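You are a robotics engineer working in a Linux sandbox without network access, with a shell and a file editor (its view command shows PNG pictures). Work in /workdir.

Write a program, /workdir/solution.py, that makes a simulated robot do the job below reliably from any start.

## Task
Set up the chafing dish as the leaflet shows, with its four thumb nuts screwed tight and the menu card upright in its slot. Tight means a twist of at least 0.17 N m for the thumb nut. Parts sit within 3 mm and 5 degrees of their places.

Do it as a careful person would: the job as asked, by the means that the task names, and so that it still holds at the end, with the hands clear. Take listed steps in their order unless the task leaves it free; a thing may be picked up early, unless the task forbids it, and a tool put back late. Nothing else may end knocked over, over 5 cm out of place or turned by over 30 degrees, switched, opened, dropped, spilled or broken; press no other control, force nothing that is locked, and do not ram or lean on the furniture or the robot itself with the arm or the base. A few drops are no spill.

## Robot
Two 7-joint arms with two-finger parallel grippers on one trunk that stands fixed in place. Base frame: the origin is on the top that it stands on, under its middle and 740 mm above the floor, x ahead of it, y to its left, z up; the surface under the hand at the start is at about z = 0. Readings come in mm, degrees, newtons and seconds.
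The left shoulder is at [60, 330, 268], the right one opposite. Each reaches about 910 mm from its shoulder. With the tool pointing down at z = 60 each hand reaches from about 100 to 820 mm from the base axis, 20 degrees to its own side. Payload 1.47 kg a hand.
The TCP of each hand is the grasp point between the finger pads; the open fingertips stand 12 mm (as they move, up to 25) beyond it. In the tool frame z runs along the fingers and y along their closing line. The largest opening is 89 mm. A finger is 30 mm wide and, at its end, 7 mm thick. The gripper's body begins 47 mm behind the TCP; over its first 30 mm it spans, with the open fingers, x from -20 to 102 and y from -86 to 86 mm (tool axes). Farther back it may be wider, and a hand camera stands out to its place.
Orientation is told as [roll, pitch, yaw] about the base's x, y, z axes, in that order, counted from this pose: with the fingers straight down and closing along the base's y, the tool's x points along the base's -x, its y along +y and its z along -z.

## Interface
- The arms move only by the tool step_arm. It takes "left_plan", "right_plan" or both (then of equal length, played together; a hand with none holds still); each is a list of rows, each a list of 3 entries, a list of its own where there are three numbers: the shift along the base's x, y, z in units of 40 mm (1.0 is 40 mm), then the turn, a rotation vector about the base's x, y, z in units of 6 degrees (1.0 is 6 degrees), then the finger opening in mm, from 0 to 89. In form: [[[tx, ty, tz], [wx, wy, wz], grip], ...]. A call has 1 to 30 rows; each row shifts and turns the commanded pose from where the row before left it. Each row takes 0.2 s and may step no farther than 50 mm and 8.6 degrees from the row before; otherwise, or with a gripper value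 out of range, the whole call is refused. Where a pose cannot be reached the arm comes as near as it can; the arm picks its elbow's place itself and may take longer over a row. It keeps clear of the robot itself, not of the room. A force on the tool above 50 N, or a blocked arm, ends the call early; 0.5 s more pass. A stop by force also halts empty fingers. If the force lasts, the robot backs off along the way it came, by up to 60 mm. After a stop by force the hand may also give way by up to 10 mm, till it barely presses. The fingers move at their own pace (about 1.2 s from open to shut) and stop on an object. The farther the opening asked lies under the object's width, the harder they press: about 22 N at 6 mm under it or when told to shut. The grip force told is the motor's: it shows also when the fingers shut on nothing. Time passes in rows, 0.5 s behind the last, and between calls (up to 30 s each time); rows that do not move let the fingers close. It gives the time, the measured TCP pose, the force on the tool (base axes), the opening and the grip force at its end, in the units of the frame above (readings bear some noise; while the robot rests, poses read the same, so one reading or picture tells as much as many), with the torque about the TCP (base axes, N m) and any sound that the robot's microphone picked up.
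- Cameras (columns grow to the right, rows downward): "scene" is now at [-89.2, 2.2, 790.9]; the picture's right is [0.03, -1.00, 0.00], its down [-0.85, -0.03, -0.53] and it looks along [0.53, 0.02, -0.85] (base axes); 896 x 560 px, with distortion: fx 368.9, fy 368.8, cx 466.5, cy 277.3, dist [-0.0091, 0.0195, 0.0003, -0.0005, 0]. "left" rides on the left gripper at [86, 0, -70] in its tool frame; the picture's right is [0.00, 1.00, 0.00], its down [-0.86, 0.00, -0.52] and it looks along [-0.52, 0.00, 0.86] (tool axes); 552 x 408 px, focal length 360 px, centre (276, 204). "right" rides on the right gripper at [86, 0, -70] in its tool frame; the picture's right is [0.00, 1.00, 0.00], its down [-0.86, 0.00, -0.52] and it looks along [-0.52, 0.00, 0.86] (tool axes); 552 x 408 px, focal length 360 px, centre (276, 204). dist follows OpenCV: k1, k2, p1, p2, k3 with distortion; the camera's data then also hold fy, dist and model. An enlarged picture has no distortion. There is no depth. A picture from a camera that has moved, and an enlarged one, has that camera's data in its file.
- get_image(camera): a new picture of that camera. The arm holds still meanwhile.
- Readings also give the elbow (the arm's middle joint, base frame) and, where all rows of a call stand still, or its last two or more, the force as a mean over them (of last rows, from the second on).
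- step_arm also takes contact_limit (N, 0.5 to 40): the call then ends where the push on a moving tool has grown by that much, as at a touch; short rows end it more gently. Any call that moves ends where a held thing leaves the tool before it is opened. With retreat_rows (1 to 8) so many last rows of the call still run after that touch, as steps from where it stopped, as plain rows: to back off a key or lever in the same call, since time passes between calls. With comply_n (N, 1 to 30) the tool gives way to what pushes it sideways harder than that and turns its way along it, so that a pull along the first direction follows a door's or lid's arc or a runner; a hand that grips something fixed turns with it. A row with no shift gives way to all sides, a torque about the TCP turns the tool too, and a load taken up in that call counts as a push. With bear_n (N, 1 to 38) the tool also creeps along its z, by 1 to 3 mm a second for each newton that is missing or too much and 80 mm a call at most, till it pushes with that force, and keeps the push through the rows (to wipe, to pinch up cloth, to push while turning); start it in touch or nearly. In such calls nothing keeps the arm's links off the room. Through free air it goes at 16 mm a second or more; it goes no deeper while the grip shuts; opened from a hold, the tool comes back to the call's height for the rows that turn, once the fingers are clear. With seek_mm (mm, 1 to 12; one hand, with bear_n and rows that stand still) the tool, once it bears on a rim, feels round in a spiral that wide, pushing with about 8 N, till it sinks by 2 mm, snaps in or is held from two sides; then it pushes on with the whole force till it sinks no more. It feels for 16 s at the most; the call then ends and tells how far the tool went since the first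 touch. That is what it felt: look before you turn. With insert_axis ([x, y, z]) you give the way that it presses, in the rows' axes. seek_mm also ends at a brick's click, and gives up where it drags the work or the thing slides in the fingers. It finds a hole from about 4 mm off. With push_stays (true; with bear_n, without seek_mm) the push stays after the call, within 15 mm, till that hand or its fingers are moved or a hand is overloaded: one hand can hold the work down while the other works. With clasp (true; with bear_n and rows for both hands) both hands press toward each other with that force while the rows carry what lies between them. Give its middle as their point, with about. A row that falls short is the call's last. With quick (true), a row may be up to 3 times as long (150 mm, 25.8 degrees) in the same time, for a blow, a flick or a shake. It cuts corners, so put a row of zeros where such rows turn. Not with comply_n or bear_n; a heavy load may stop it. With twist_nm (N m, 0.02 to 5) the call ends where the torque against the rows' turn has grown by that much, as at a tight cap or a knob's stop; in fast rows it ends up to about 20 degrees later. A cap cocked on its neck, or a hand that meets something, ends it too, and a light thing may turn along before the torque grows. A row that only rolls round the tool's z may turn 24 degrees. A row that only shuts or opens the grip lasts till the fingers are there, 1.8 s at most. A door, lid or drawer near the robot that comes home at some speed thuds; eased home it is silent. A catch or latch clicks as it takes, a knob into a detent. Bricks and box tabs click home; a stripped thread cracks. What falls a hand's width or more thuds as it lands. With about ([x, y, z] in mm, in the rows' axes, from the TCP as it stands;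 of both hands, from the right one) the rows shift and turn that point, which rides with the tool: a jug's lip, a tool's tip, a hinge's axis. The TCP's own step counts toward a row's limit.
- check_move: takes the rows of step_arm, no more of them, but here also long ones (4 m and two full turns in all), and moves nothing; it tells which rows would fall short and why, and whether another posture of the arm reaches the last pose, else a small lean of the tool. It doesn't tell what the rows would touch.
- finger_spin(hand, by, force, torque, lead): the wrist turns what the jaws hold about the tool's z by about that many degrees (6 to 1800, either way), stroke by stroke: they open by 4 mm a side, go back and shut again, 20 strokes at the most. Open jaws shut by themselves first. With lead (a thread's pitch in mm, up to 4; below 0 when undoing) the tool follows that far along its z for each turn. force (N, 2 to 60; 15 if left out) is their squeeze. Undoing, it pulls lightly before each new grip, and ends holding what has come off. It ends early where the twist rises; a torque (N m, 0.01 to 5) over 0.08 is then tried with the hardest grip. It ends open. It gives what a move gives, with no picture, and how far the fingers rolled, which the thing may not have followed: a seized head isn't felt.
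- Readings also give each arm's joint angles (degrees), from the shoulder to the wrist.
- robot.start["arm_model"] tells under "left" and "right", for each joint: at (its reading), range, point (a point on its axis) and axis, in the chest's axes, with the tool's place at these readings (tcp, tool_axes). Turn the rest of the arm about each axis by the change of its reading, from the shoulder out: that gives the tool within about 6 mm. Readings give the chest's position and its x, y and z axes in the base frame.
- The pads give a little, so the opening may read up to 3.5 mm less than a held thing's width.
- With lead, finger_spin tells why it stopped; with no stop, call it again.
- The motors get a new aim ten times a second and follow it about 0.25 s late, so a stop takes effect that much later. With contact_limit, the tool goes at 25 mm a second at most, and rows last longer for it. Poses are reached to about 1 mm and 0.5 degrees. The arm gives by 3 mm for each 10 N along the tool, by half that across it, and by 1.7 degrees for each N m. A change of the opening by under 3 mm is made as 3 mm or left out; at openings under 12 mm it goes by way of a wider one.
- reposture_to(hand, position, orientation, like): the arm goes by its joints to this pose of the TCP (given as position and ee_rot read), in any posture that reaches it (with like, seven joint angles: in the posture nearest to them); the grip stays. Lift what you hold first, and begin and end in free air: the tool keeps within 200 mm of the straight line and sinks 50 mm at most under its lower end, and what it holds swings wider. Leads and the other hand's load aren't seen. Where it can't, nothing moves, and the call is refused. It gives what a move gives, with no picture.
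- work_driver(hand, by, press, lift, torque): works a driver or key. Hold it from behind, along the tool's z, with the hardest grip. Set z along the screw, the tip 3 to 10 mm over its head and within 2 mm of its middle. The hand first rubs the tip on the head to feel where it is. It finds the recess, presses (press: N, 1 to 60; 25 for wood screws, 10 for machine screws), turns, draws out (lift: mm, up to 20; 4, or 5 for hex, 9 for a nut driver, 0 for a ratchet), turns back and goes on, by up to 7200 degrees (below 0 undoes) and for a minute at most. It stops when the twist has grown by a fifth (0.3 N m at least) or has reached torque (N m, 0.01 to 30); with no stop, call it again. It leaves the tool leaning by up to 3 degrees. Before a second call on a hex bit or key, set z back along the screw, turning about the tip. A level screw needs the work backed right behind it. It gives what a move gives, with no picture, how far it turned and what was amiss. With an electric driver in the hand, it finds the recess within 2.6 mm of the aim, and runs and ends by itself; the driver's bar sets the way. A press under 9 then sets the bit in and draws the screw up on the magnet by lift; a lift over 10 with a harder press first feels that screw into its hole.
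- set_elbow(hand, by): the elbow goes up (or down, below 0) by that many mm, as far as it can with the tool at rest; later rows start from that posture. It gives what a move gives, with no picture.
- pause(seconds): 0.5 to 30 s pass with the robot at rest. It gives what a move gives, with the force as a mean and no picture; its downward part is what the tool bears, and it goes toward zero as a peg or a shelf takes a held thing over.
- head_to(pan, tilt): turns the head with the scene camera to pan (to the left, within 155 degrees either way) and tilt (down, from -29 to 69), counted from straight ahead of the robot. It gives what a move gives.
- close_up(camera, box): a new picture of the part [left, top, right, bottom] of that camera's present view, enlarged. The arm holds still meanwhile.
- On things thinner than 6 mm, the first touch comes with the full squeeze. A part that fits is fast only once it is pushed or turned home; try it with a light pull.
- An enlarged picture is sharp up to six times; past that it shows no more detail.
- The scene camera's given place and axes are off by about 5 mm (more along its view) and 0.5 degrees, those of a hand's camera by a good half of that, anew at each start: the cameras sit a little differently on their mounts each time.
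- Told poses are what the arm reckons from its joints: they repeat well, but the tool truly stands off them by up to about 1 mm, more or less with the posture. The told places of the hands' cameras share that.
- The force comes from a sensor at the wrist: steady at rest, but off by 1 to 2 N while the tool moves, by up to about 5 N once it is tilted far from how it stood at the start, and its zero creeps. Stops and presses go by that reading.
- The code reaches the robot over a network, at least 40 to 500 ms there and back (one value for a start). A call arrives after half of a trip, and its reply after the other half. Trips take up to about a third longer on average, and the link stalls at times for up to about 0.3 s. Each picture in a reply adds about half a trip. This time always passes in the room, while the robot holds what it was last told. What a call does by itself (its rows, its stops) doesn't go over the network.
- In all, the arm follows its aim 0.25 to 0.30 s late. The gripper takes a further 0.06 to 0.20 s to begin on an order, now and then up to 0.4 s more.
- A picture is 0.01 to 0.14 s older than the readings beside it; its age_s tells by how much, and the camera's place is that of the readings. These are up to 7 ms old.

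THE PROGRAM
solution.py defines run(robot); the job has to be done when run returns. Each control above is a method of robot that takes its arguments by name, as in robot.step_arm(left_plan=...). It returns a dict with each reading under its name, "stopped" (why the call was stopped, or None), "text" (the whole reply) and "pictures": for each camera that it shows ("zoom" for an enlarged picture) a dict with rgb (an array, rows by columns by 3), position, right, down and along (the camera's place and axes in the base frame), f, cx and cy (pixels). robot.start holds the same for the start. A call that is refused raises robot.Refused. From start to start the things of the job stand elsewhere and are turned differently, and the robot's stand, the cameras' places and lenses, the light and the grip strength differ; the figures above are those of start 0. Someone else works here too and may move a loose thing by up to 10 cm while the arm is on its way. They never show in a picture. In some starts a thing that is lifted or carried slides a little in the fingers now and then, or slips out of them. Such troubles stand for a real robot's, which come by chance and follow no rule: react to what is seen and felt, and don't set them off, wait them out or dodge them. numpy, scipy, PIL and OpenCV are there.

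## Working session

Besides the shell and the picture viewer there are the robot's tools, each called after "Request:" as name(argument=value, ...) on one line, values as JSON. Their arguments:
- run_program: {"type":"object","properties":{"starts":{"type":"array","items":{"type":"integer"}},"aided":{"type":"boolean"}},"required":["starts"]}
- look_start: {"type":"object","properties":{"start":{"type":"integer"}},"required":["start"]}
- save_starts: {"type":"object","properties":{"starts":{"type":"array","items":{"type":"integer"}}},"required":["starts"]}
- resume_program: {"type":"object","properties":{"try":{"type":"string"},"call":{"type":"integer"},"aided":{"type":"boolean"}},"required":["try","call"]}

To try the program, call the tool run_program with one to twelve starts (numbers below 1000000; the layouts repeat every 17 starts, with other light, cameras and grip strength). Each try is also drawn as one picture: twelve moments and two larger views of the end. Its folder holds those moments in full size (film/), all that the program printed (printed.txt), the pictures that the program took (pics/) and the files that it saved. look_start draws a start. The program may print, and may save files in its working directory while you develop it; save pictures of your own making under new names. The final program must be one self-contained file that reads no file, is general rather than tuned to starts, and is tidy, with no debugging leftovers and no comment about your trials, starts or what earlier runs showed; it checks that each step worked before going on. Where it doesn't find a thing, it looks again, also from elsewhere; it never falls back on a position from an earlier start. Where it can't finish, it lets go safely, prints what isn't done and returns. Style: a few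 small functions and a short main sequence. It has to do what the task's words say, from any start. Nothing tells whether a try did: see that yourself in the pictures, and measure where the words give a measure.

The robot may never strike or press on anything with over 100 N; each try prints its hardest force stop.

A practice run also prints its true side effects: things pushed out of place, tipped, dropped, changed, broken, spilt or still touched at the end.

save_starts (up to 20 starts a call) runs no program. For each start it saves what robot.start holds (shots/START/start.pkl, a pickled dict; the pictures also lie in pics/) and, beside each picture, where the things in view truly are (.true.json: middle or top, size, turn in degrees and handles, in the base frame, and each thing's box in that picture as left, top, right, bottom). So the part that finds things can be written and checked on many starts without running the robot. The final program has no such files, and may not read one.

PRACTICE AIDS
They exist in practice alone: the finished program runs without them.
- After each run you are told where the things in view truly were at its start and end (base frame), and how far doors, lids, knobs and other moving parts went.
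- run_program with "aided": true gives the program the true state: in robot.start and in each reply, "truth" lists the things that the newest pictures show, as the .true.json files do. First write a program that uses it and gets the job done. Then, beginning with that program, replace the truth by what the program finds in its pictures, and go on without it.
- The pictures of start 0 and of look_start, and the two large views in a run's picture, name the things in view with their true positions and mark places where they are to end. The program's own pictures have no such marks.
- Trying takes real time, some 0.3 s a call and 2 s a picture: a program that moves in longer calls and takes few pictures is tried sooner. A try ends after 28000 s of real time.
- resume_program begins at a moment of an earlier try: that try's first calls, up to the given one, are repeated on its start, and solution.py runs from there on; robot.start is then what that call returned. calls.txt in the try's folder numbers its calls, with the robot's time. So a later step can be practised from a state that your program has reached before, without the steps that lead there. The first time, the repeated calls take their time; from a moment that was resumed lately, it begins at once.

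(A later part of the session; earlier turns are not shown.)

```bash
cd /workdir && wc -l src/* && cat src/e_robot.py
```

```text
   72 src/a_geometry.py
  249 src/b_parts.py
  246 src/c_vision.py
  120 src/d_reach.py
  199 src/e_robot.py
  285 src/f_finding.py
  405 src/g_handling.py
  223 src/h_steps.py
   54 src/i_job.py
 1853 total
# ---------------------------------------------------------------- the robot

SWIVELS = (0, -20, 20, -30, -40, 40, -50, -60, 60)
STRIDE = np.array([60, 90, 70, 90, 50, 70, 110])     # the most that each joint turns in one move
PARKED = np.array([26, -16, -45, 105, -11, 85, 0.0])


@dataclass
class Access:
    """A way to a tool pose: the posture in which the arm arrives over it."""
    cost: float
    joints: np.ndarray


class Arm:
    def __init__(self, cell, name):
        self.cell, self.name, self.side = cell, name, SIDES[name]
        self.mount, self.opening, self.width = EYE, 89, 0
        self.load, self.carried = None, EYE             # the part in the hand, and its pose in the tool's frame

    def read(self, what):
        return np.array(self.cell.state[f"{self.name}_{what}"], float)

    @property
    def tool(self):
        return pose(*self.read("position"), *self.read("ee_rot")[::-1]) @ DOWN

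    @property
    def joints(self):
        return self.read("joint angles")

    @property
    def grips(self):
        return self.read("finger_gap") > self.width - 2.5

    @property
    def solids(self):
        balls = placed_balls(self.side, self.joints, np.vstack([ARM_BALLS, hand_balls(self.opening)[-8:]]))
        return [(shifted(EYE, *centre), np.full(3, 0.8 * radius)) for centre, radius in zip(*balls)]

    @property
    def fingers(self):
        return finger_solids(self.tool, self.read("finger_gap"))

    def room(self, but=()):
        others = [solid for arm in self.cell.arms if arm is not self for solid in arm.solids]
        return Room(FURNITURE + others + self.cell.solids(but=(self.load, *but)))

    def order(self, control, **arguments):
        reply = self.cell.call(control, **{name: value for name, value in arguments.items() if value is not None})
        if self.load:
            self.load.pose = self.tool @ self.carried
            if not self.grips:
                raise Trouble(f"the {self.load.kind.name} has slipped")
        return reply

    def slide(self, T, gap=None, pace=20, pivot=None, **options):
        """Takes the tool to pose T, the TCP or `pivot` going straight; tells why it was stopped, if it was."""
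        self.opening = self.opening if gap is None else float(np.clip(gap, 0, 89))
        shift, turn = T[:3, 3] - self.tool[:3, 3], turn_between(self.tool, T)
        count = int(np.clip(np.ceil(max(norm(shift) / pace, norm(turn) / 3)), 1, 30))
        if pivot is not None:
            shift, options["about"] = apply(T @ inv(self.tool), pivot) - pivot, (pivot - self.tool[:3, 3]).tolist()
        rows = [[(shift / 40 / count).tolist(), (turn / 6 / count).tolist(), self.opening]] * count
        return self.order("step_arm", **{f"{self.name}_plan": rows}, **options)["stopped"]

    def stay(self, count=1, gap=None, **options):
        """Rows that stand still, to work the fingers or to press."""
        self.opening = self.opening if gap is None else float(np.clip(gap, 0, 89))
        return self.order("step_arm", **{f"{self.name}_plan": [[[0, 0, 0], [0, 0, 0], self.opening]] * count}, **options)

    def access(self, T, gap, rise, room, margin=0.3):
        """The best posture for coming down to tool pose T from `rise` above it; None if there is none."""
        balls, ways = np.vstack([ARM_BALLS, hand_balls(gap)]), []
        hand = balls[len(ARM_BALLS):]
        play = min(room.clearance(apply(backed(T, h), hand[:, 1:4]), hand[:, 4]) for h in (0, rise / 4, rise / 2))
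        for swivel in SWIVELS if play > margin else ():
            low = solve_joints(self.side, T, swivel)
            high = None if low is None else solve_joints(self.side, backed(T, rise), swivel, low)
            if high is not None:
                free = min(room.clearance(*placed_balls(self.side, joints, ARM_BALLS)) for joints in (low, high))
                strain = max(0, 65 - min(low[3], high[3])) + max(0, abs(low[6]) - 120) / 3 + max(0, 30 - low[5])
                cramp = 6 * max(0, 2.5 - play) + max(0, 40 - free) / 2 + 8 * max(0, 12 - free)
                if free > -6:
                    ways.append(Access(abs(swivel) / 4 + strain / 2 + cramp, high))
                if free > 40:
                    break
        return min(ways, key=lambda way: way.cost, default=None)

    def route(self, goal):
        """Postures that lead from here to `goal`, with the hand and its load well clear of things; None if none do."""
        room, start = self.room(), self.joints
        hand = np.vstack([hand_balls(self.opening)] + ([load_balls(self.load.kind, self.carried)] if self.load else []))
        lifts = sorted(product((0, 3, 7, 12, 22, 40), repeat=2), key=sum)
        for margin, rolls_late, (first, last) in product((25, 12, 3, -8), (False, True), lifts):
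            balls = np.vstack([ARM_BALLS + [0, 0, 0, 0, min(margin, 0)], hand + [0, 0, 0, 0, max(margin, 1)]])
            unrolled = np.r_[goal[:6], start[6]] if rolls_late else goal
            path = [start, raised(start, first), raised(unrolled, last), raised(goal, last), goal]
            steps = postures_along(path, [2.5] * 6 + [8])[:-1]
            if all(room.clearance(*placed_balls(self.side, joints, balls)) > 0 for joints in steps[::3] + steps):
                return postures_along(path, STRIDE)
        return None

    def travel(self, goal):
        route = self.route(goal)
        if route is None:
            raise Trouble(f"the {self.name} arm has no free path")
        for joints in route:
            T = link_frames(self.side, joints)[TOOL]
            angles = Rotation.from_matrix((T @ DOWN)[:3, :3]).as_euler("xyz", degrees=True)
            stopped = self.order("reposture_to", hand=self.name, position=T[:3, 3].tolist(),
                                 orientation=angles.tolist(), like=joints.tolist())["stopped"]
            if stopped:
                raise Trouble(f"the {self.name} arm was stopped: {stopped}")

    @property
    def parked(self):
        return distance(self.tool, link_frames(self.side, PARKED)[TOOL]) < 10

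    def park(self):
        if not self.parked:
            self.travel(PARKED)

    def look(self, points=None):
        """A picture from this hand, enlarged on the points if any are given."""
        box = zoom_box(self.tool @ CAMERA, 360, np.array([276, 204]), np.array([552, 408]), points)
        data = self.order("close_up", camera=self.name, box=box)["pictures"]["zoom"]
        return Picture(data, self.mount, self.fingers)

    def viewpoint(self, point, span, yaws=range(0, 360, 30)):
        """A posture that has the camera look down at the point from `span` away; None if there is none."""
        room, ways = self.room(), []
        for slant, yaw in product((15, 30, 0, 45), yaws):
            eye = pose(*point, yaw, 31.1 - slant) @ DOWN @ CAMERA
            eye[:3, 3] = point - span * eye[:3, 2]
            way = self.access(eye @ inv(CAMERA), 89, 0, room)
            if way and room.clearance(*placed_balls(self.side, way.joints, hand_balls(89))) > 25:
                ways.append((way.cost + abs(slant - 15) / 2 + abs(way.joints - self.joints).max() / 20, way.joints))
        ways = sorted(ways, key=itemgetter(0))[:4]
        return next((joints for _, joints in ways if self.route(joints) is not None), None)


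def zoom_box(eye, f, centre, size, points):
    """The part of a camera's view that holds the points."""
    if points is None:
        return [0, 0, *size.tolist()]
    local = apply(inv(eye), points)
    pixels = (local[:, :2] / np.maximum(local[:, 2:], 1) * f + centre).clip(0, size)
    half = size / 2 * np.clip(((np.ptp(pixels, axis=0) + 16) / size).max(), 0.25, 1)
    middle = ((pixels.min(0) + pixels.max(0)) / 2).clip(half, size - half)
    return [*(middle - half).tolist(), *(middle + half).tolist()]


class Cell:
    """The robot, and what it knows of the things on the table."""

    def __init__(self, robot):
        self.robot, self.state, self.parts = robot, dict(robot.start), []
        self.arms = [Arm(self, name) for name in SIDES]
        self.mount, self.head = EYE, robot.start["pictures"]["scene"]
        self.before = None                              # the last picture of the table with nothing amiss
        self.spots = []                                 # the loose parts as they stood at first

    def call(self, control, **arguments):
        try:
            reply = getattr(self.robot, control)(**arguments)
        except self.robot.Refused as refusal:
            raise Trouble(f"{control} was refused: {refusal}") from None
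        self.state.update(reply)
        return reply

    @property
    def tray(self):
        return self.of(TRAY)[0]

    def of(self, kind):
        return [part for part in self.parts if part.kind is kind]

    def group(self, part):
        """The parts that move as one with this part, the lowest first."""
        return [part.root] + [other for other in self.parts if other.base and other.root is part.root]

    def solids(self, but=()):
        return [solid for part in self.parts if part not in but for solid in part.solids]

    def park(self, but=None):
        for arm in self.arms:
            if arm is not but:
                arm.park()

    def look(self, points):
        """A picture from the head, enlarged on the points."""
        head = self.head
        box = zoom_box(from_axes(head["right"], head["down"], head["along"], head["position"]), head["f"],
                       np.array([head["cx"], head["cy"]]), np.array(head["rgb"].shape[1::-1]), points)
        data = self.call("close_up", camera="scene", box=box)["pictures"]["zoom"]
        return Picture(data, self.mount, [solid for arm in self.arms for solid in arm.solids + arm.fingers])
```

```bash
cd /workdir && cat src/g_handling.py
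```

```text
# ---------------------------------------------------------------- taking and setting down

RISE = 100
PRESS = {"insert_axis": [0, 0, -1]}
ASIDE = ((0, 0), (0, 0), (1.2, 0.5), (-1.2, -0.5), (-0.5, 1.2), (0.5, -1.2))


@dataclass
class Seat:
    """Where a part belongs on its base, and how deep it goes in."""
    kind: Kind
    base: Part
    local: np.ndarray
    depth: float
    slack: float                                    # a touch higher than this over the seat is on its rim

    @property
    def pose(self):
        return self.base.pose @ self.local

    @property
    def rise(self):
        return self.depth + headroom(self.kind)


@dataclass
class Plan:
    cost: float
    arm: Arm
    part: Part
    hold: Hold
    joints: np.ndarray


def headroom(kind):
    """How high over a surface a part is brought before it is lowered."""
    return max(60, kind.droop + 25)


def blindness(T):
    """A cost for tool poses in which the hand's camera looks too far off the plumb line to see what is under it."""
    return max(0, 130 - lean(T @ CAMERA)) * 0.6


def swing(part, goal):
    """A cost for turning a large part on its way to `goal`."""
    return norm(turn_between(part.pose, goal)) * part.kind.size / 1000


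def plan_move(cell, parts, goal, rise, holds=None, turning=True):
    """The easiest way to take one of these parts that also serves to set it down at `goal`; None if there is none."""
    kind, best, known = parts[0].kind, None, {}
    rooms = {(arm, held): arm.room(but=parts * held) for arm in cell.arms for held in (False, True)}

    def access(arm, T, gap, height, held):
        key = arm, gap, (T.round(2) + 0.0).tobytes()
        if key not in known:
            known[key] = arm.access(T, gap, height, rooms[arm, held])
        return known[key]

    for hold, arm, part in product(sorted(holds or kind.holds, key=attrgetter("cost")), cell.arms, parts):
        if best and hold.cost >= best.cost:
            break
        take = access(arm, part.pose @ hold.grasp, hold.width + kind.berth, RISE, False)
        for end in [goal @ pose(yaw=yaw) for yaw in turns_of(kind) if take and (turning or not yaw)]:
            put = access(arm, end @ hold.grasp, hold.width + 9, rise, True)
            if put:
                cost = hold.cost + take.cost + put.cost + abs(take.joints - put.joints).max() / 40 + swing(part, end)
                cost += sum(blindness(T @ hold.grasp) for T in (part.pose, end))
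                if not best or cost < best.cost:
                    best = Plan(cost, arm, part, hold, take.joints)
    return best


def glide(arm, T, **options):
    stopped = arm.slide(T, **options)
    if stopped:
        raise Trouble(f"the {arm.name} hand was stopped: {stopped}")


def settle(arm, goal, slack):
    """Takes the load to pose `goal`, within `slack` if it can; the last small steps are halved, as they overshoot."""
    glide(arm, goal @ inv(arm.carried), contact_limit=8)
    for _ in range(7):
        miss, turn = goal[:3, 3] - arm.load.pose[:3, 3], turn_between(arm.load.pose, goal)
        turn *= abs(turn) > 110 * slack / max(arm.load.kind.size, 80)
        if norm(miss[:2]) < slack and not turn.any():
            break
        middle = pose(*arm.load.pose[:3, 3])
        glide(arm, middle @ from_twist(0.55 * np.r_[miss[:2], 0, turn]) @ inv(middle) @ arm.tool)


def finger_axes(arm):
    """Upright axes at the pads, with y along the closing line."""
    line = arm.tool[:3, 1]
    ahead = np.cross(line, [0, 0, 1]) / norm(line[:2])
    return from_axes(ahead, line, np.cross(ahead, line), apply(arm.tool, [0, 0, 12]))


def aligned(cell, picture):
    """The picture, with its camera's place corrected so that it shows the stand where that is known to be."""
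    stand = cell.group(cell.tray)
    fit(stand, [picture], FIXED, None, cell.solids(but=stand), 3, [3, 3, 4, 0.2, 0.2, 0.2])
    return picture


def head_views(cell, part):
    """The head's picture of a part at the stand; none of a nut, which it shows too coarsely."""
    return [] if part.kind is NUT else [aligned(cell, cell.look(part.corners))]


def check_load(arm, more=()):
    """Sees whether the part still lies in the fingers as it did, and if not, how it lies now."""
    cell, part, axes = arm.cell, arm.load, finger_axes(arm)
    pictures = [arm.look(part.corners)] + head_views(cell, part) + [aligned(cell, picture) for picture in more]
    solids, small = cell.solids(but=[part]), part.kind.size < 100
    best = fit([part], pictures, np.full(6, 0.1), solids=solids, reach=2)
    best.quality += 0.1 * small
    slips = (product((0, 10, 20, 30, 40), [0], (0, -12, 12)) if small
             else product([0], (0, -6, 6, -12, 12, -18, 18, -24, 24), (0, -7, 7, -16, 16)))
    slips = [axes @ pose(0, 0, -sunk, 0, pitch, roll) @ inv(axes) for sunk, roll, pitch in slips]
    for starts, enough in ((slips[:1], 1), (slips[1:], 0.72)):
        best = best_fit(best, [part], starts, enough, pictures, [1.5, 0.3, 5, 3, 6, 2], axes, solids, 8)
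    if not is_sure(part.kind, best, 0.9):
        raise Trouble(f"it can't be seen how the {part.kind.name} lies in the fingers")
    part.pose = best.move @ part.pose
    arm.carried = inv(arm.tool) @ part.pose


def is_gone(cell, parts):
    """Whether the head has a view of where these parts should be, and doesn't see them there."""
    seen = fit(parts, [cell.look(parts[0].corners)], NEAR, None, cell.solids(but=parts), 3)
    return seen.count > 40 and not is_sure(parts[0].kind, seen, 0.75)


def follow(cell, part, picture, reach):
    """Refits the part, and moves what is on it along; tells whether the picture shows it."""
    found = refit(cell, [part], [picture], reach=reach)
    if found:
        move_all([other for other in cell.parts if other.base is part], found.move)
    return found is not None


def approach(plan):
    """Brings the open fingers down round the part, following it by eye; for the card, which may lean, its rack."""
    cell, arm, part, hold, large = plan.arm.cell, plan.arm, plan.part, plan.hold, plan.part.kind.size > 200
    guide = part.base if part.kind is CARD and part.base else part
    tips = apply(part.pose @ hold.grasp, oblong(30, 0, fingertip(hold.width)))
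    height = min(part.corners[:, 2].max() - tips[:, 2].min() + 10, RISE - 20)
    if large and not follow(cell, part, overlook(arm, part), 12):
        raise missing(part)
    arm.travel(plan.joints)
    arm.stay(gap=max(hold.width + 30, 70))
    for reach in (3, 3, 3) if large else (12, 5, 5, 5):
        if not follow(cell, guide, arm.look(guide.corners), reach) and (not large or is_gone(cell, [part])):
            break
        target = backed(part.pose @ hold.grasp, height)
        if distance(arm.tool, target) < 3:
            return glide(arm, part.pose @ hold.grasp, contact_limit=6)
        glide(arm, target, gap=hold.width + part.kind.berth, contact_limit=10 if lean(part.pose) > 1 else None)
    raise missing(guide)


def lift(arm):
    """Lifts the load straight up till it is free of what is round it."""
    (middle, half), room = arm.load.kind.box, arm.room()
    if arm.load.kind is LEG and 5 < lean(arm.load.pose) < 40:
        glide(arm, shifted(arm.tool, *20 * arm.load.pose[:3, 2]), pace=8, contact_limit=15)
    points = points_in([(arm.load.pose @ pose(*middle), half)])
    height = next((z for z in range(35, 150, 15) if room.clearance(points + [0, 0, z]) > 12), 150)
    glide(arm, shifted(arm.tool, z=height + arm.load.kind.droop), pace=12, contact_limit=30)


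def is_upended(cell, nut, picture, quality):
    """Whether a nut that fits a close picture this well lies the other way up than was thought."""
    return quality < max(0.65, fit([Part(NUT, nut.pose @ NUT.twins[0])], [picture], solids=cell.solids([nut])).quality)


def pick(plan):
    cell, arm, part = plan.arm.cell, plan.arm, plan.part
    plan.hold.cost += 12
    approach(plan)
    if part.kind is PAN:                            # its handle is low: the pads need all of it
        arm.slide(arm.tool @ pose(z=5), gap=12, pace=1.5, contact_limit=3)
    arm.stay(gap=0)
    arm.width, picture = plan.hold.width, arm.look(part.corners)
    spread = [2, 2, 0.01, 0.5, 0.05, 2] if lean(part.pose) < 1 else [2, 2, 1, 3, 1, 3]
    seen = refit(cell, [part], [picture], spread, finger_axes(arm), 4)
    held = seen and abs(arm.read("finger_gap") - arm.width) <= 2.5
    if not held or part.kind is NUT and is_upended(cell, part, picture, seen.quality):
        raise missing(part)
    plan.hold.cost -= 12
    arm.load, arm.carried, part.base = part, inv(arm.tool) @ part.pose, None
    lift(arm)


def on_edge(arm, T):
    """A posture that holds the load over pose T nearly on its edge, where it has less leverage; None if there is none."""
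    room, grip = arm.room(), pose(*(T @ inv(arm.carried))[:3, 3])
    axis = np.cross(T[:3, 3] - grip[:3, 3], [0, 0, 1])
    inward = -arm.side * np.sign(axis @ grip[:3, 3])
    for angle in (65, 50, 35):
        turn = grip @ from_twist(np.r_[0, 0, 0, angle * axis / norm(axis)]) @ inv(grip)
        way = arm.access(shifted(turn @ T @ inv(arm.carried), z=60), arm.width, 0, room)
        if way:
            return np.clip(way.joints + np.r_[np.zeros(6), 55 * inward], *LIMITS)
    return None


def way_over(arm, goal, rise):
    """The handiest of the load's like turns for coming down to `goal`, and the posture for it; None if there is none."""
    room, ways = arm.room(), []
    for turn in turns_of(arm.load.kind):
        end = goal @ pose(yaw=turn)
        way = arm.access(end @ inv(arm.carried), arm.width + 5, rise, room, -1.2)
        if way:
            ways.append((way.cost + abs(way.joints - arm.joints).max() / 40 + swing(arm.load, end), turn, way.joints))
    return min(ways, key=itemgetter(0))[1:] if ways else None


def carry(arm, goal, rise):
    """Takes the load to `rise` over `goal`, the long frame on its edge; tells by which turn it will sit there."""
    way = way_over(arm, goal, rise)
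    if not way:
        raise Trouble(f"the {arm.load.kind.name} can't be set down as it is held")
    turn, joints = way
    if arm.load.kind is FRAME and norm((arm.load.pose - goal)[:2, 3]) > 100:
        for via in [on_edge(arm, levelled(T, goal[2, 3] + rise)) for T in (arm.load.pose, goal @ pose(yaw=turn))]:
            if via is not None and arm.route(via) is not None:
                arm.travel(via)
    arm.travel(joints)
    return turn


def sight(arm, picture, level):
    """Corrects the place of the stand by how the picture shows its parts up to about this level."""
    cell, stand = arm.cell, arm.cell.group(arm.cell.tray)
    low = [part for part in stand if part.pose[2, 3] < level + 50]
    if arm.load:
        picture.fingers += [(frame, half + 2) for frame, half in arm.load.solids]
    found = refit(cell, low, [picture], STILL, reach=2.5) or refit(cell, low, [picture], NEAR)
    if found:
        move_all([part for part in stand if part not in low], found.move)
    elif is_gone(cell, stand):
        raise missing(cell.tray)
    cell.tray.lost = False


def hover(arm, seat, aside):
    """Brings the load, by eye, to just over its seat; the other hand looks at the frame's far end."""
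    turn = carry(arm, seat.pose, seat.rise)
    for height, slack in ((18, 2), (5, 0.4)):
        if seat.kind.droop and arm.read("finger_gap") > arm.width + 3.5:
            set_down(arm, [])
            raise Trouble(f"the {seat.kind.name} has prised the fingers apart and needs a new grip")
        far_end = 2 * arm.load.middle - finger_axes(arm)[:3, 3]
        more = hand_views(arm.cell, far_end, 240) if seat.kind is FRAME and slack < 1 else ()
        sight(arm, arm.look(), seat.pose[2, 3])
        check_load(arm, more)
        settle(arm, shifted(seat.pose @ pose(yaw=turn), *aside, seat.depth + height), slack)


def lower(arm, level, limit=6):
    """Lowers the load till it touches; tells how far over `level` it then is."""
    arm.slide(shifted(arm.tool, z=level - 6 - arm.load.pose[2, 3]), pace=3, contact_limit=limit)
    return arm.load.pose[2, 3] - level


def insert(arm, seat):
    """Lowers the load into its seat, feeling for the way in if it lands on the rim."""
    level = seat.pose[2, 3]
    if lower(arm, level) > seat.slack and lower(arm, level) > seat.slack:
        arm.stay(10, bear_n=8, seek_mm=3, **PRESS)
        arm.slide(shifted(arm.tool, z=3))
        if lower(arm, level) > seat.slack:
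            raise Trouble(f"the {seat.kind.name} doesn't go in")


def withdraw(arm):
    """Opens the fingers and draws them back."""
    arm.load = None
    arm.stay(gap=max(arm.opening, arm.read("finger_gap") + 9))
    glide(arm, backed(arm.tool, 25), pace=8)
    glide(arm, shifted(arm.tool, z=RISE - 25), gap=max(arm.opening, 50))


def still_holds(arm):
    """After a mishap: lets the fingers shut, and tells whether the load is still between them."""
    part, arm.load = arm.load, None
    arm.stay(6)
    if arm.read("finger_gap") > 2:
        arm.load, arm.width = part, min(arm.width, float(arm.read("finger_gap")))
    else:
        part.pose, part.lost = levelled(part.pose), True
    return arm.load is not None


def deliver(arm, seat, enter=insert):
    """Brings the load into its seat, trying afresh if it slides or lands on the rim."""
    cell = arm.cell
    for aside in ASIDE:
        if not way_over(arm, seat.pose, seat.rise):
            break
        try:
            hover(arm, seat, aside)
            return enter(arm, seat)
        except Trouble as trouble:
            if not (arm.load and still_holds(arm)):
                raise
            print(f"Trying again: {trouble}")
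        glide(arm, shifted(arm.tool, z=max(10, seat.pose[2, 3] + seat.rise - arm.load.pose[2, 3])), pace=8)
        if cell.tray.lost:
            relocate(cell, cell.tray, [arm.look(), cell.look(area_corners(around(cell.tray.middle, 240)))])
    raise Trouble(f"the {seat.kind.name} can't be brought into its seat")


def free_spots(cell, part, turn=EYE):
    """Poses, nearest first, at which the part has room on the table where something as large has stood."""
    room = Room(FURNITURE[1:] + cell.solids(but=[part]))
    turned = Part(part.kind, turn @ pose(*-part.kind.box[0]))
    for spot in sorted(cell.spots, key=lambda spot: norm(spot.middle - part.middle)):
        placed = turned.moved(shifted(spot.pose, z=-turned.corners[:, 2].min()))
        if spot.kind.size >= part.kind.size and room.clearance(points_in(placed.solids)) > 10:
            yield placed.pose


def set_down(arm, goals):
    """Puts the load on the table at the first of the poses that the arm can reach, or else on what is under it."""
    part, goal = arm.load, next((T for T in goals if way_over(arm, T, headroom(arm.load.kind))), None)
    if goal is not None:
        carry(arm, goal, headroom(part.kind))
    lower(arm, -30)
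    withdraw(arm)
    part.lost = True


def clear_hands(cell):
    """Frees the hands of what they hold and takes them away from things."""
    for arm in cell.arms:
        if arm.load and still_holds(arm):
            set_down(arm, free_spots(cell, arm.load))
        if arm.room().clearance(*placed_balls(arm.side, arm.joints, hand_balls(arm.opening))) < 20:
            withdraw(arm)
        arm.park()


def bother(cell, part, seat):
    """The cost of the easiest way to bring the part to its seat."""
    plan = plan_move(cell, [part], seat.pose, seat.rise)
    return plan.cost if plan else 999


def drag(plan, goal):
    """Slides a part to `goal` without lifting it."""
    arm, part = plan.arm, plan.part
    approach(plan)
    arm.stay(gap=0)
    part.lost, carried = True, inv(arm.tool) @ part.pose
    carried[1, 3] -= (carried @ plan.hold.grasp)[1, 3]
    arm.slide(goal @ inv(carried), pace=4, contact_limit=25)
    part.pose = levelled(arm.tool @ carried, goal[2, 3])
    withdraw(arm)


def on_table(cell, part):
    """Whether the part is about within the ground between the robot and where things first stood."""
    things = cell.spots + [cell.tray] + cell.of(EASEL)
    ground = np.vstack([thing.corners for thing in things] + [oblong(200, 800, 0, 100)])
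    ground = cv2.convexHull(ground[:, :2].astype("f"))
    return all(cv2.pointPolygonTest(ground, corner, True) > -48 for corner in part.corners[:, :2].tolist())


def ease(cell, part, shifts, cost):
    """Slides a part by that one of the shifts which lessens cost() most; tells whether any was worth it."""
    start, others, ways = part.pose, cell.solids(but=[part]), []
    worth = cost() - 12
    for x, y in shifts if worth > 25 else ():
        moved = [part.moved(pose(k * x, k * y)) for k in (0.5, 1)]
        if all(gap_between(one.solids, others) > 4 and on_table(cell, one) for one in moved):
            part.pose = goal = moved[-1].pose
            price, part.pose = cost() + np.hypot(x, y) / 20, start
            ways += [(price, goal)] * int(price < worth)
    plans = ((price, plan_move(cell, [part], goal, RISE, part.kind.drags, False), goal) for price, goal in ways)
    best = min(((price + plan.cost / 2, plan, goal) for price, plan, goal in plans if plan), key=itemgetter(0), default=None)
    if best:
        drag(*best[1:])
        part.lost = not refit(cell, [part], [overlook(best[1].arm, part)], reach=12)
    return best is not None


def relay(cell, part, seat):
    """Takes a part that lies awkwardly to a pose on the table that is better for it; tells whether there was one."""
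    rooms = [(arm, arm.room()) for arm in cell.arms]
    holds = [hold for hold in part.kind.holds
             if any(arm.access(part.pose @ hold.grasp, hold.width + part.kind.berth, RISE, room) for arm, room in rooms)]
    turns = [EYE] + [pose(yaw=yaw, pitch=90) for yaw in range(0, 360, 45) if part.kind.topples > 90]
    for goal in [T for turn in turns for T in list(free_spots(cell, part, turn))[:3]] if holds else ():
        plan = plan_move(cell, [part], goal, headroom(part.kind), holds)
        if plan and plan_move(cell, [Part(part.kind, goal)], seat.pose, seat.rise):
            pick(plan)
            set_down(plan.arm, [goal])
            return True
    return False
```

```bash
cd /workdir && cat src/h_steps.py src/i_job.py
```

```text
# ---------------------------------------------------------------- the steps

TIGHT = 0.27
LOOSE_FITS = (PAN, DISH, LID)                       # their seats don't centre them
SLOT = pose(0, -102, 12)
SHIFTS = [point[:2] for far in (30, 50, 70) for point in circle(far, 0)[::3]]


def loose_parts(cell, kind):
    return [part for part in cell.of(kind) if part.root is not cell.tray]


def draw_nearer(cell, part, seat):
    """Slides a large part to where it is easier to take; for the frame, the pan is slid out of its way first."""
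    if part.kind is FRAME and bother(cell, part, seat) > 120:
        for pan in loose_parts(cell, PAN):
            ease(cell, pan, SHIFTS, lambda: 2 * max(0, 80 - gap_between(pan.solids, part.solids)))
    if ease(cell, part, SHIFTS, lambda: bother(cell, part, seat)):
        review(cell)


def fetch(cell, seat):
    """Takes up a part for the seat, one that has fallen on other things first; tells which arm has it."""
    complete(cell, [seat.kind])
    for part in loose_parts(cell, seat.kind):
        if part.kind.size > 200 and part.pose[2, 3] < 1:
            draw_nearer(cell, part, seat)
    for _ in range(3):
        loose = loose_parts(cell, seat.kind)
        astray = [part for part in loose if not part.base and (part.pose[2, 3] > 1 or lean(part.pose) > 1)]
        for parts in filter(None, [[part] for part in astray] + [[part for part in loose if part not in astray]]):
            plan = plan_move(cell, parts, seat.pose, seat.rise)
            if plan:
                pick(plan)
                return plan.arm
            if relay(cell, parts[0], seat):
                review(cell)
                break
        else:
            break
    for part in loose_parts(cell, seat.kind)[:1]:
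        part.lost = True
    raise Trouble(f"no {seat.kind.name} can be brought to its place")


def lies_in(part, seat, slack, tilt=4, high=3):
    """Whether the part lies in the seat: within `slack` sideways, twice as many degrees turned, `tilt` and `high`."""
    miss = inv(nearest_like(part.kind, seat.pose, part.pose)) @ part.pose
    return (norm(miss[:2, 3]) < slack and abs(miss[2, 3]) < high and lean(miss) < tilt
            and abs(heading(miss[:3, 0])) < 2 * slack)


def note_seated(part, seat):
    """Notes the part as seated; one that fits loosely is taken to be halfway to where it was seen."""
    goal = nearest_like(part.kind, seat.pose, part.pose)
    part.pose = levelled((goal + part.pose) / 2, goal[2, 3]) if part.kind in LOOSE_FITS else goal
    part.base, part.lost = seat.base, False


def inspect(arm, seat, part):
    """Sees that the part has gone into its seat, and just where it sits."""
    cell, part.pose, part.base = arm.cell, nearest_like(part.kind, seat.pose, part.pose), None
    picture = overlook(arm, part) if part.kind.size > 100 else arm.look()
    sight(arm, picture, seat.pose[2, 3])
    pictures = [arm.look(part.corners) if part.kind is NUT else picture] + head_views(cell, part)
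    found = refit(cell, [part], pictures, [2, 2, 0.5, 0.3, 0.3, 2])
    if not (found and lies_in(part, seat, 6) and (found.quality > 0.6 or part.kind in (CAN, LEG, NUT))):
        raise missing(part)


def centre(cell, seat, part):
    """Slides a part that fits loosely to the middle of its seat, if it isn't near enough to it."""
    while part.nudges < 5 and not lies_in(part, seat, 1.4 + 0.25 * part.nudges):
        part.nudges += 1
        goal = levelled(nearest_like(part.kind, seat.pose, part.pose), part.pose[2, 3])
        plan = plan_move(cell, [part], goal, RISE, part.kind.drags, False)
        if plan:
            cell.park(but=plan.arm)
            drag(plan, goal)
            inspect(plan.arm, seat, part)


def put_part(cell, seat):
    part = next((part for part in loose_parts(cell, seat.kind) if lies_in(part, seat, 6, 2.5)), None)
    if not part:
        arm = fetch(cell, seat)
        part = arm.load
        deliver(arm, seat)
        part.lost = True
        withdraw(arm)
        inspect(arm, seat, part)
    if part.kind in LOOSE_FITS:
        centre(cell, seat, part)
    note_seated(part, seat)


def spin_tight(arm, seat):
    """Spins the nut between the fingers down its stud till it is tight."""
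    upright = from_above(0, 0, 5, 0, 24.5)[4].grasp
    for _ in range(6):
        reply = arm.order("finger_spin", hand=arm.name, by=1080, force=15, torque=TIGHT, lead=1)
        arm.opening = float(arm.read("finger_gap"))
        if "torque asked" in (reply["stopped"] or ""):
            return
        level = max(arm.tool[2, 3], (seat.pose @ upright)[2, 3])
        glide(arm, pose(*seat.pose[:2, 3], level, heading(-arm.tool[:3, 0])) @ DOWN)
    raise Trouble("the thumb nut doesn't get tight")


def put_nut(cell, seat):
    start = Seat(NUT, seat.base, seat.local @ pose(z=6), 3, 2.2)
    nut, arm = next((nut for nut in loose_parts(cell, NUT) if lies_in(nut, start, 8, 10, 8)), None), None
    if not nut:
        arm = fetch(cell, start)
        nut = arm.load
        deliver(arm, start)
        arm.load, nut.lost = None, True
        if lean(arm.tool @ DOWN) > 3:
            withdraw(arm)
            arm.park()
            arm = None
    if not arm:
        nut.pose = levelled(start.pose, np.clip(nut.pose[2, 3], seat.pose[2, 3], start.pose[2, 3]))
        plan = plan_move(cell, [nut], nut.pose, RISE, [hold for hold in NUT.holds if lean(hold.grasp @ DOWN) < 1], False)
        if not plan:
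            raise Trouble("the thumb nut can't be reached from straight above")
        approach(plan)
        arm = plan.arm
    spin_tight(arm, seat)
    withdraw(arm)
    inspect(arm, seat, nut)
    note_seated(nut, seat)


def beside_slot(cell, y, z, gap):
    """Brings a hand to the slot's side of the stand, the fingers' narrow sides at y and their tips at z on the tray."""
    ways = []
    for arm, tilt in product(cell.arms, (0, 8, -8)):
        local = pose(0, y, z, 90, tilt) @ DOWN @ pose(x=15.5, z=-fingertip(gap))
        way = arm.access(cell.tray.pose @ local, gap, 60, arm.room())
        if way:
            ways.append((way.cost + abs(tilt) + 10 * arm.parked, arm, local, way.joints))
    if not ways:
        raise Trouble("the slot's side of the stand can't be reached")
    _, arm, local, joints = min(ways, key=itemgetter(0))
    cell.park(but=arm)
    arm.travel(joints)
    arm.stay(gap=gap)
    sight(arm, arm.look(), 0)
    glide(arm, cell.tray.pose @ local, contact_limit=4)
    return arm


def along_tray(arm, x=0, y=0, z=0):
    return shifted(arm.tool, *arm.cell.tray.pose[:3, :3] @ [x, y, z])


def leaning_seat(cell):
    """The cost and the seat of wedging the card in its slot, leaning out for the hand to clear the frame."""
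    ways = []
    for angle in (15, 17, 19):
        sunk = (4.8 - 4 * np.cos(np.radians(angle))) / np.sin(np.radians(angle))
        local = SLOT @ pose(y=-2.4, z=12, roll=angle) @ pose(y=2, z=-sunk)
        seat = Seat(CARD, cell.tray, shifted(local, y=0.7), sunk, 1)
        ways.append((bother(cell, cell.of(CARD)[0], seat) + angle, seat))
    return min(ways, key=itemgetter(0))


def set_tray(cell):
    """Draws the empty tray nearer by its rings if its slot would be hard to reach with the frame on."""
    def cost():
        cell.parts.append(Part(FRAME, cell.tray.pose @ pose(z=112)))
        price = leaning_seat(cell)[0]
        cell.parts.pop()
        return price

    if cost() > 70:
        ease(cell, cell.tray, [38 * cell.tray.pose[:2, 1]], cost)


def wedge(arm, seat):
    """Lowers the leaning card into the slot's mouth."""
    if lower(arm, seat.pose[2, 3], 3) > seat.slack:
        arm.slide(along_tray(arm, y=-2), pace=0.5, bear_n=3, **PRESS)


def stand_up(arm):
    """Pushes the leaning card upright and then down; tells whether it has gone to the slot's bottom."""
    arm.slide(along_tray(arm, y=21), pace=1.5, contact_limit=3)
    for y, z in ((-5, 0), (0, 25), (18, 0)):
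        glide(arm, along_tray(arm, 0, y, z))
    arm.slide(along_tray(arm, z=-22), pace=2, contact_limit=4)
    return arm.tool[2, 3] - fingertip(arm.opening) < 70


def jog(arm):
    """Nudges the card, which stands between the open fingers, off either end of its slot."""
    ends = [along_tray(arm, x) for x in (-11.5, 11.5, 0)]
    for T in ends:
        arm.slide(T, pace=1.5, contact_limit=2)


def put_card(cell, seat):
    """Leans the card into the slot's mouth, as the frame leaves the hand no room over it, then pushes it upright."""
    card = cell.of(CARD)[0]
    if not lies_in(card, seat, 15, 30, 15):
        leaning = leaning_seat(cell)[1]
        arm = fetch(cell, leaning)
        deliver(arm, leaning, wedge)
        card.lost = True
        withdraw(arm)
    if not lies_in(card, seat, 3, 4, 2):
        arm = beside_slot(cell, -126, 60, 20)
        card.pose, card.lost = seat.pose, True
        if not stand_up(arm):
            withdraw(arm)
            arm = beside_slot(cell, -99, 31, 89)
            jog(arm)
        withdraw(arm)
        inspect(arm, seat, card)
    note_seated(card, seat)


# ---------------------------------------------------------------- the job

def steps(cell):
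    """The seats of each of the leaflet's steps, in its order."""
    tray, frame, pan = cell.tray, cell.of(FRAME)[0], cell.of(PAN)[0]
    yield [Seat(CAN, tray, pose(x, 0, 12), 12, 6) for x in (-55, 55)]
    yield [Seat(LEG, tray, pose(x, y, 12), 22, 5) for x, y in SOCKETS]
    yield [Seat(FRAME, tray, pose(z=112), 21, 7)]
    yield [Seat(NUT, frame, pose(x, y, 12), 9, 7.5) for x, y in SOCKETS]
    yield [Seat(PAN, frame, pose(z=-31), 43, 12)]
    yield [Seat(DISH, pan, pose(x, 0, 4), 66, 11) for x in (-53, 53)]
    yield [Seat(LID, pan, inv(pan.pose) @ dish.pose @ pose(z=56.5), 8, 3.5) for dish in cell.of(DISH)]
    yield [Seat(CARD, tray, SLOT, 12, 2)]


def open_seats(cell):
    """The seats that are not yet filled, in the leaflet's order and the farthest first."""
    for seats in steps(cell):
        for seat in sorted(seats, key=lambda seat: -norm(seat.pose[:2, 3])):
            if not any(part.base is seat.base and distance(part.pose, seat.pose) < 10 for part in cell.of(seat.kind)):
                yield seat


def persist(cell, step, *arguments):
    """Does a step, starting afresh after each mishap; tells whether it got done."""
    for _ in range(7):
        try:
            clear_hands(cell)
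            review(cell)
            step(cell, *arguments)
            return True
        except Trouble as trouble:
            print(f"Trying again: {trouble}")
    return False


def fill(cell, seat):
    if not persist(cell, {NUT: put_nut, CARD: put_card}.get(seat.kind, put_part), seat):
        raise Trouble(f"the {seat.kind.name} doesn't get into its place")


def run(robot):
    cell = Cell(robot)
    try:
        get_ready(cell)
        persist(cell, set_tray)
        while seat := next(open_seats(cell), None):
            fill(cell, seat)
    except Trouble as trouble:
        print(f"Giving up: {trouble}")
        left = [seat.kind for seat in open_seats(cell)] if cell.spots else [CAN, LEG, FRAME, NUT, PAN, DISH, LID, CARD]
        print("Not in place:", ", ".join(kind.name for kind in left))
    with suppress(Trouble):
        clear_hands(cell)
```

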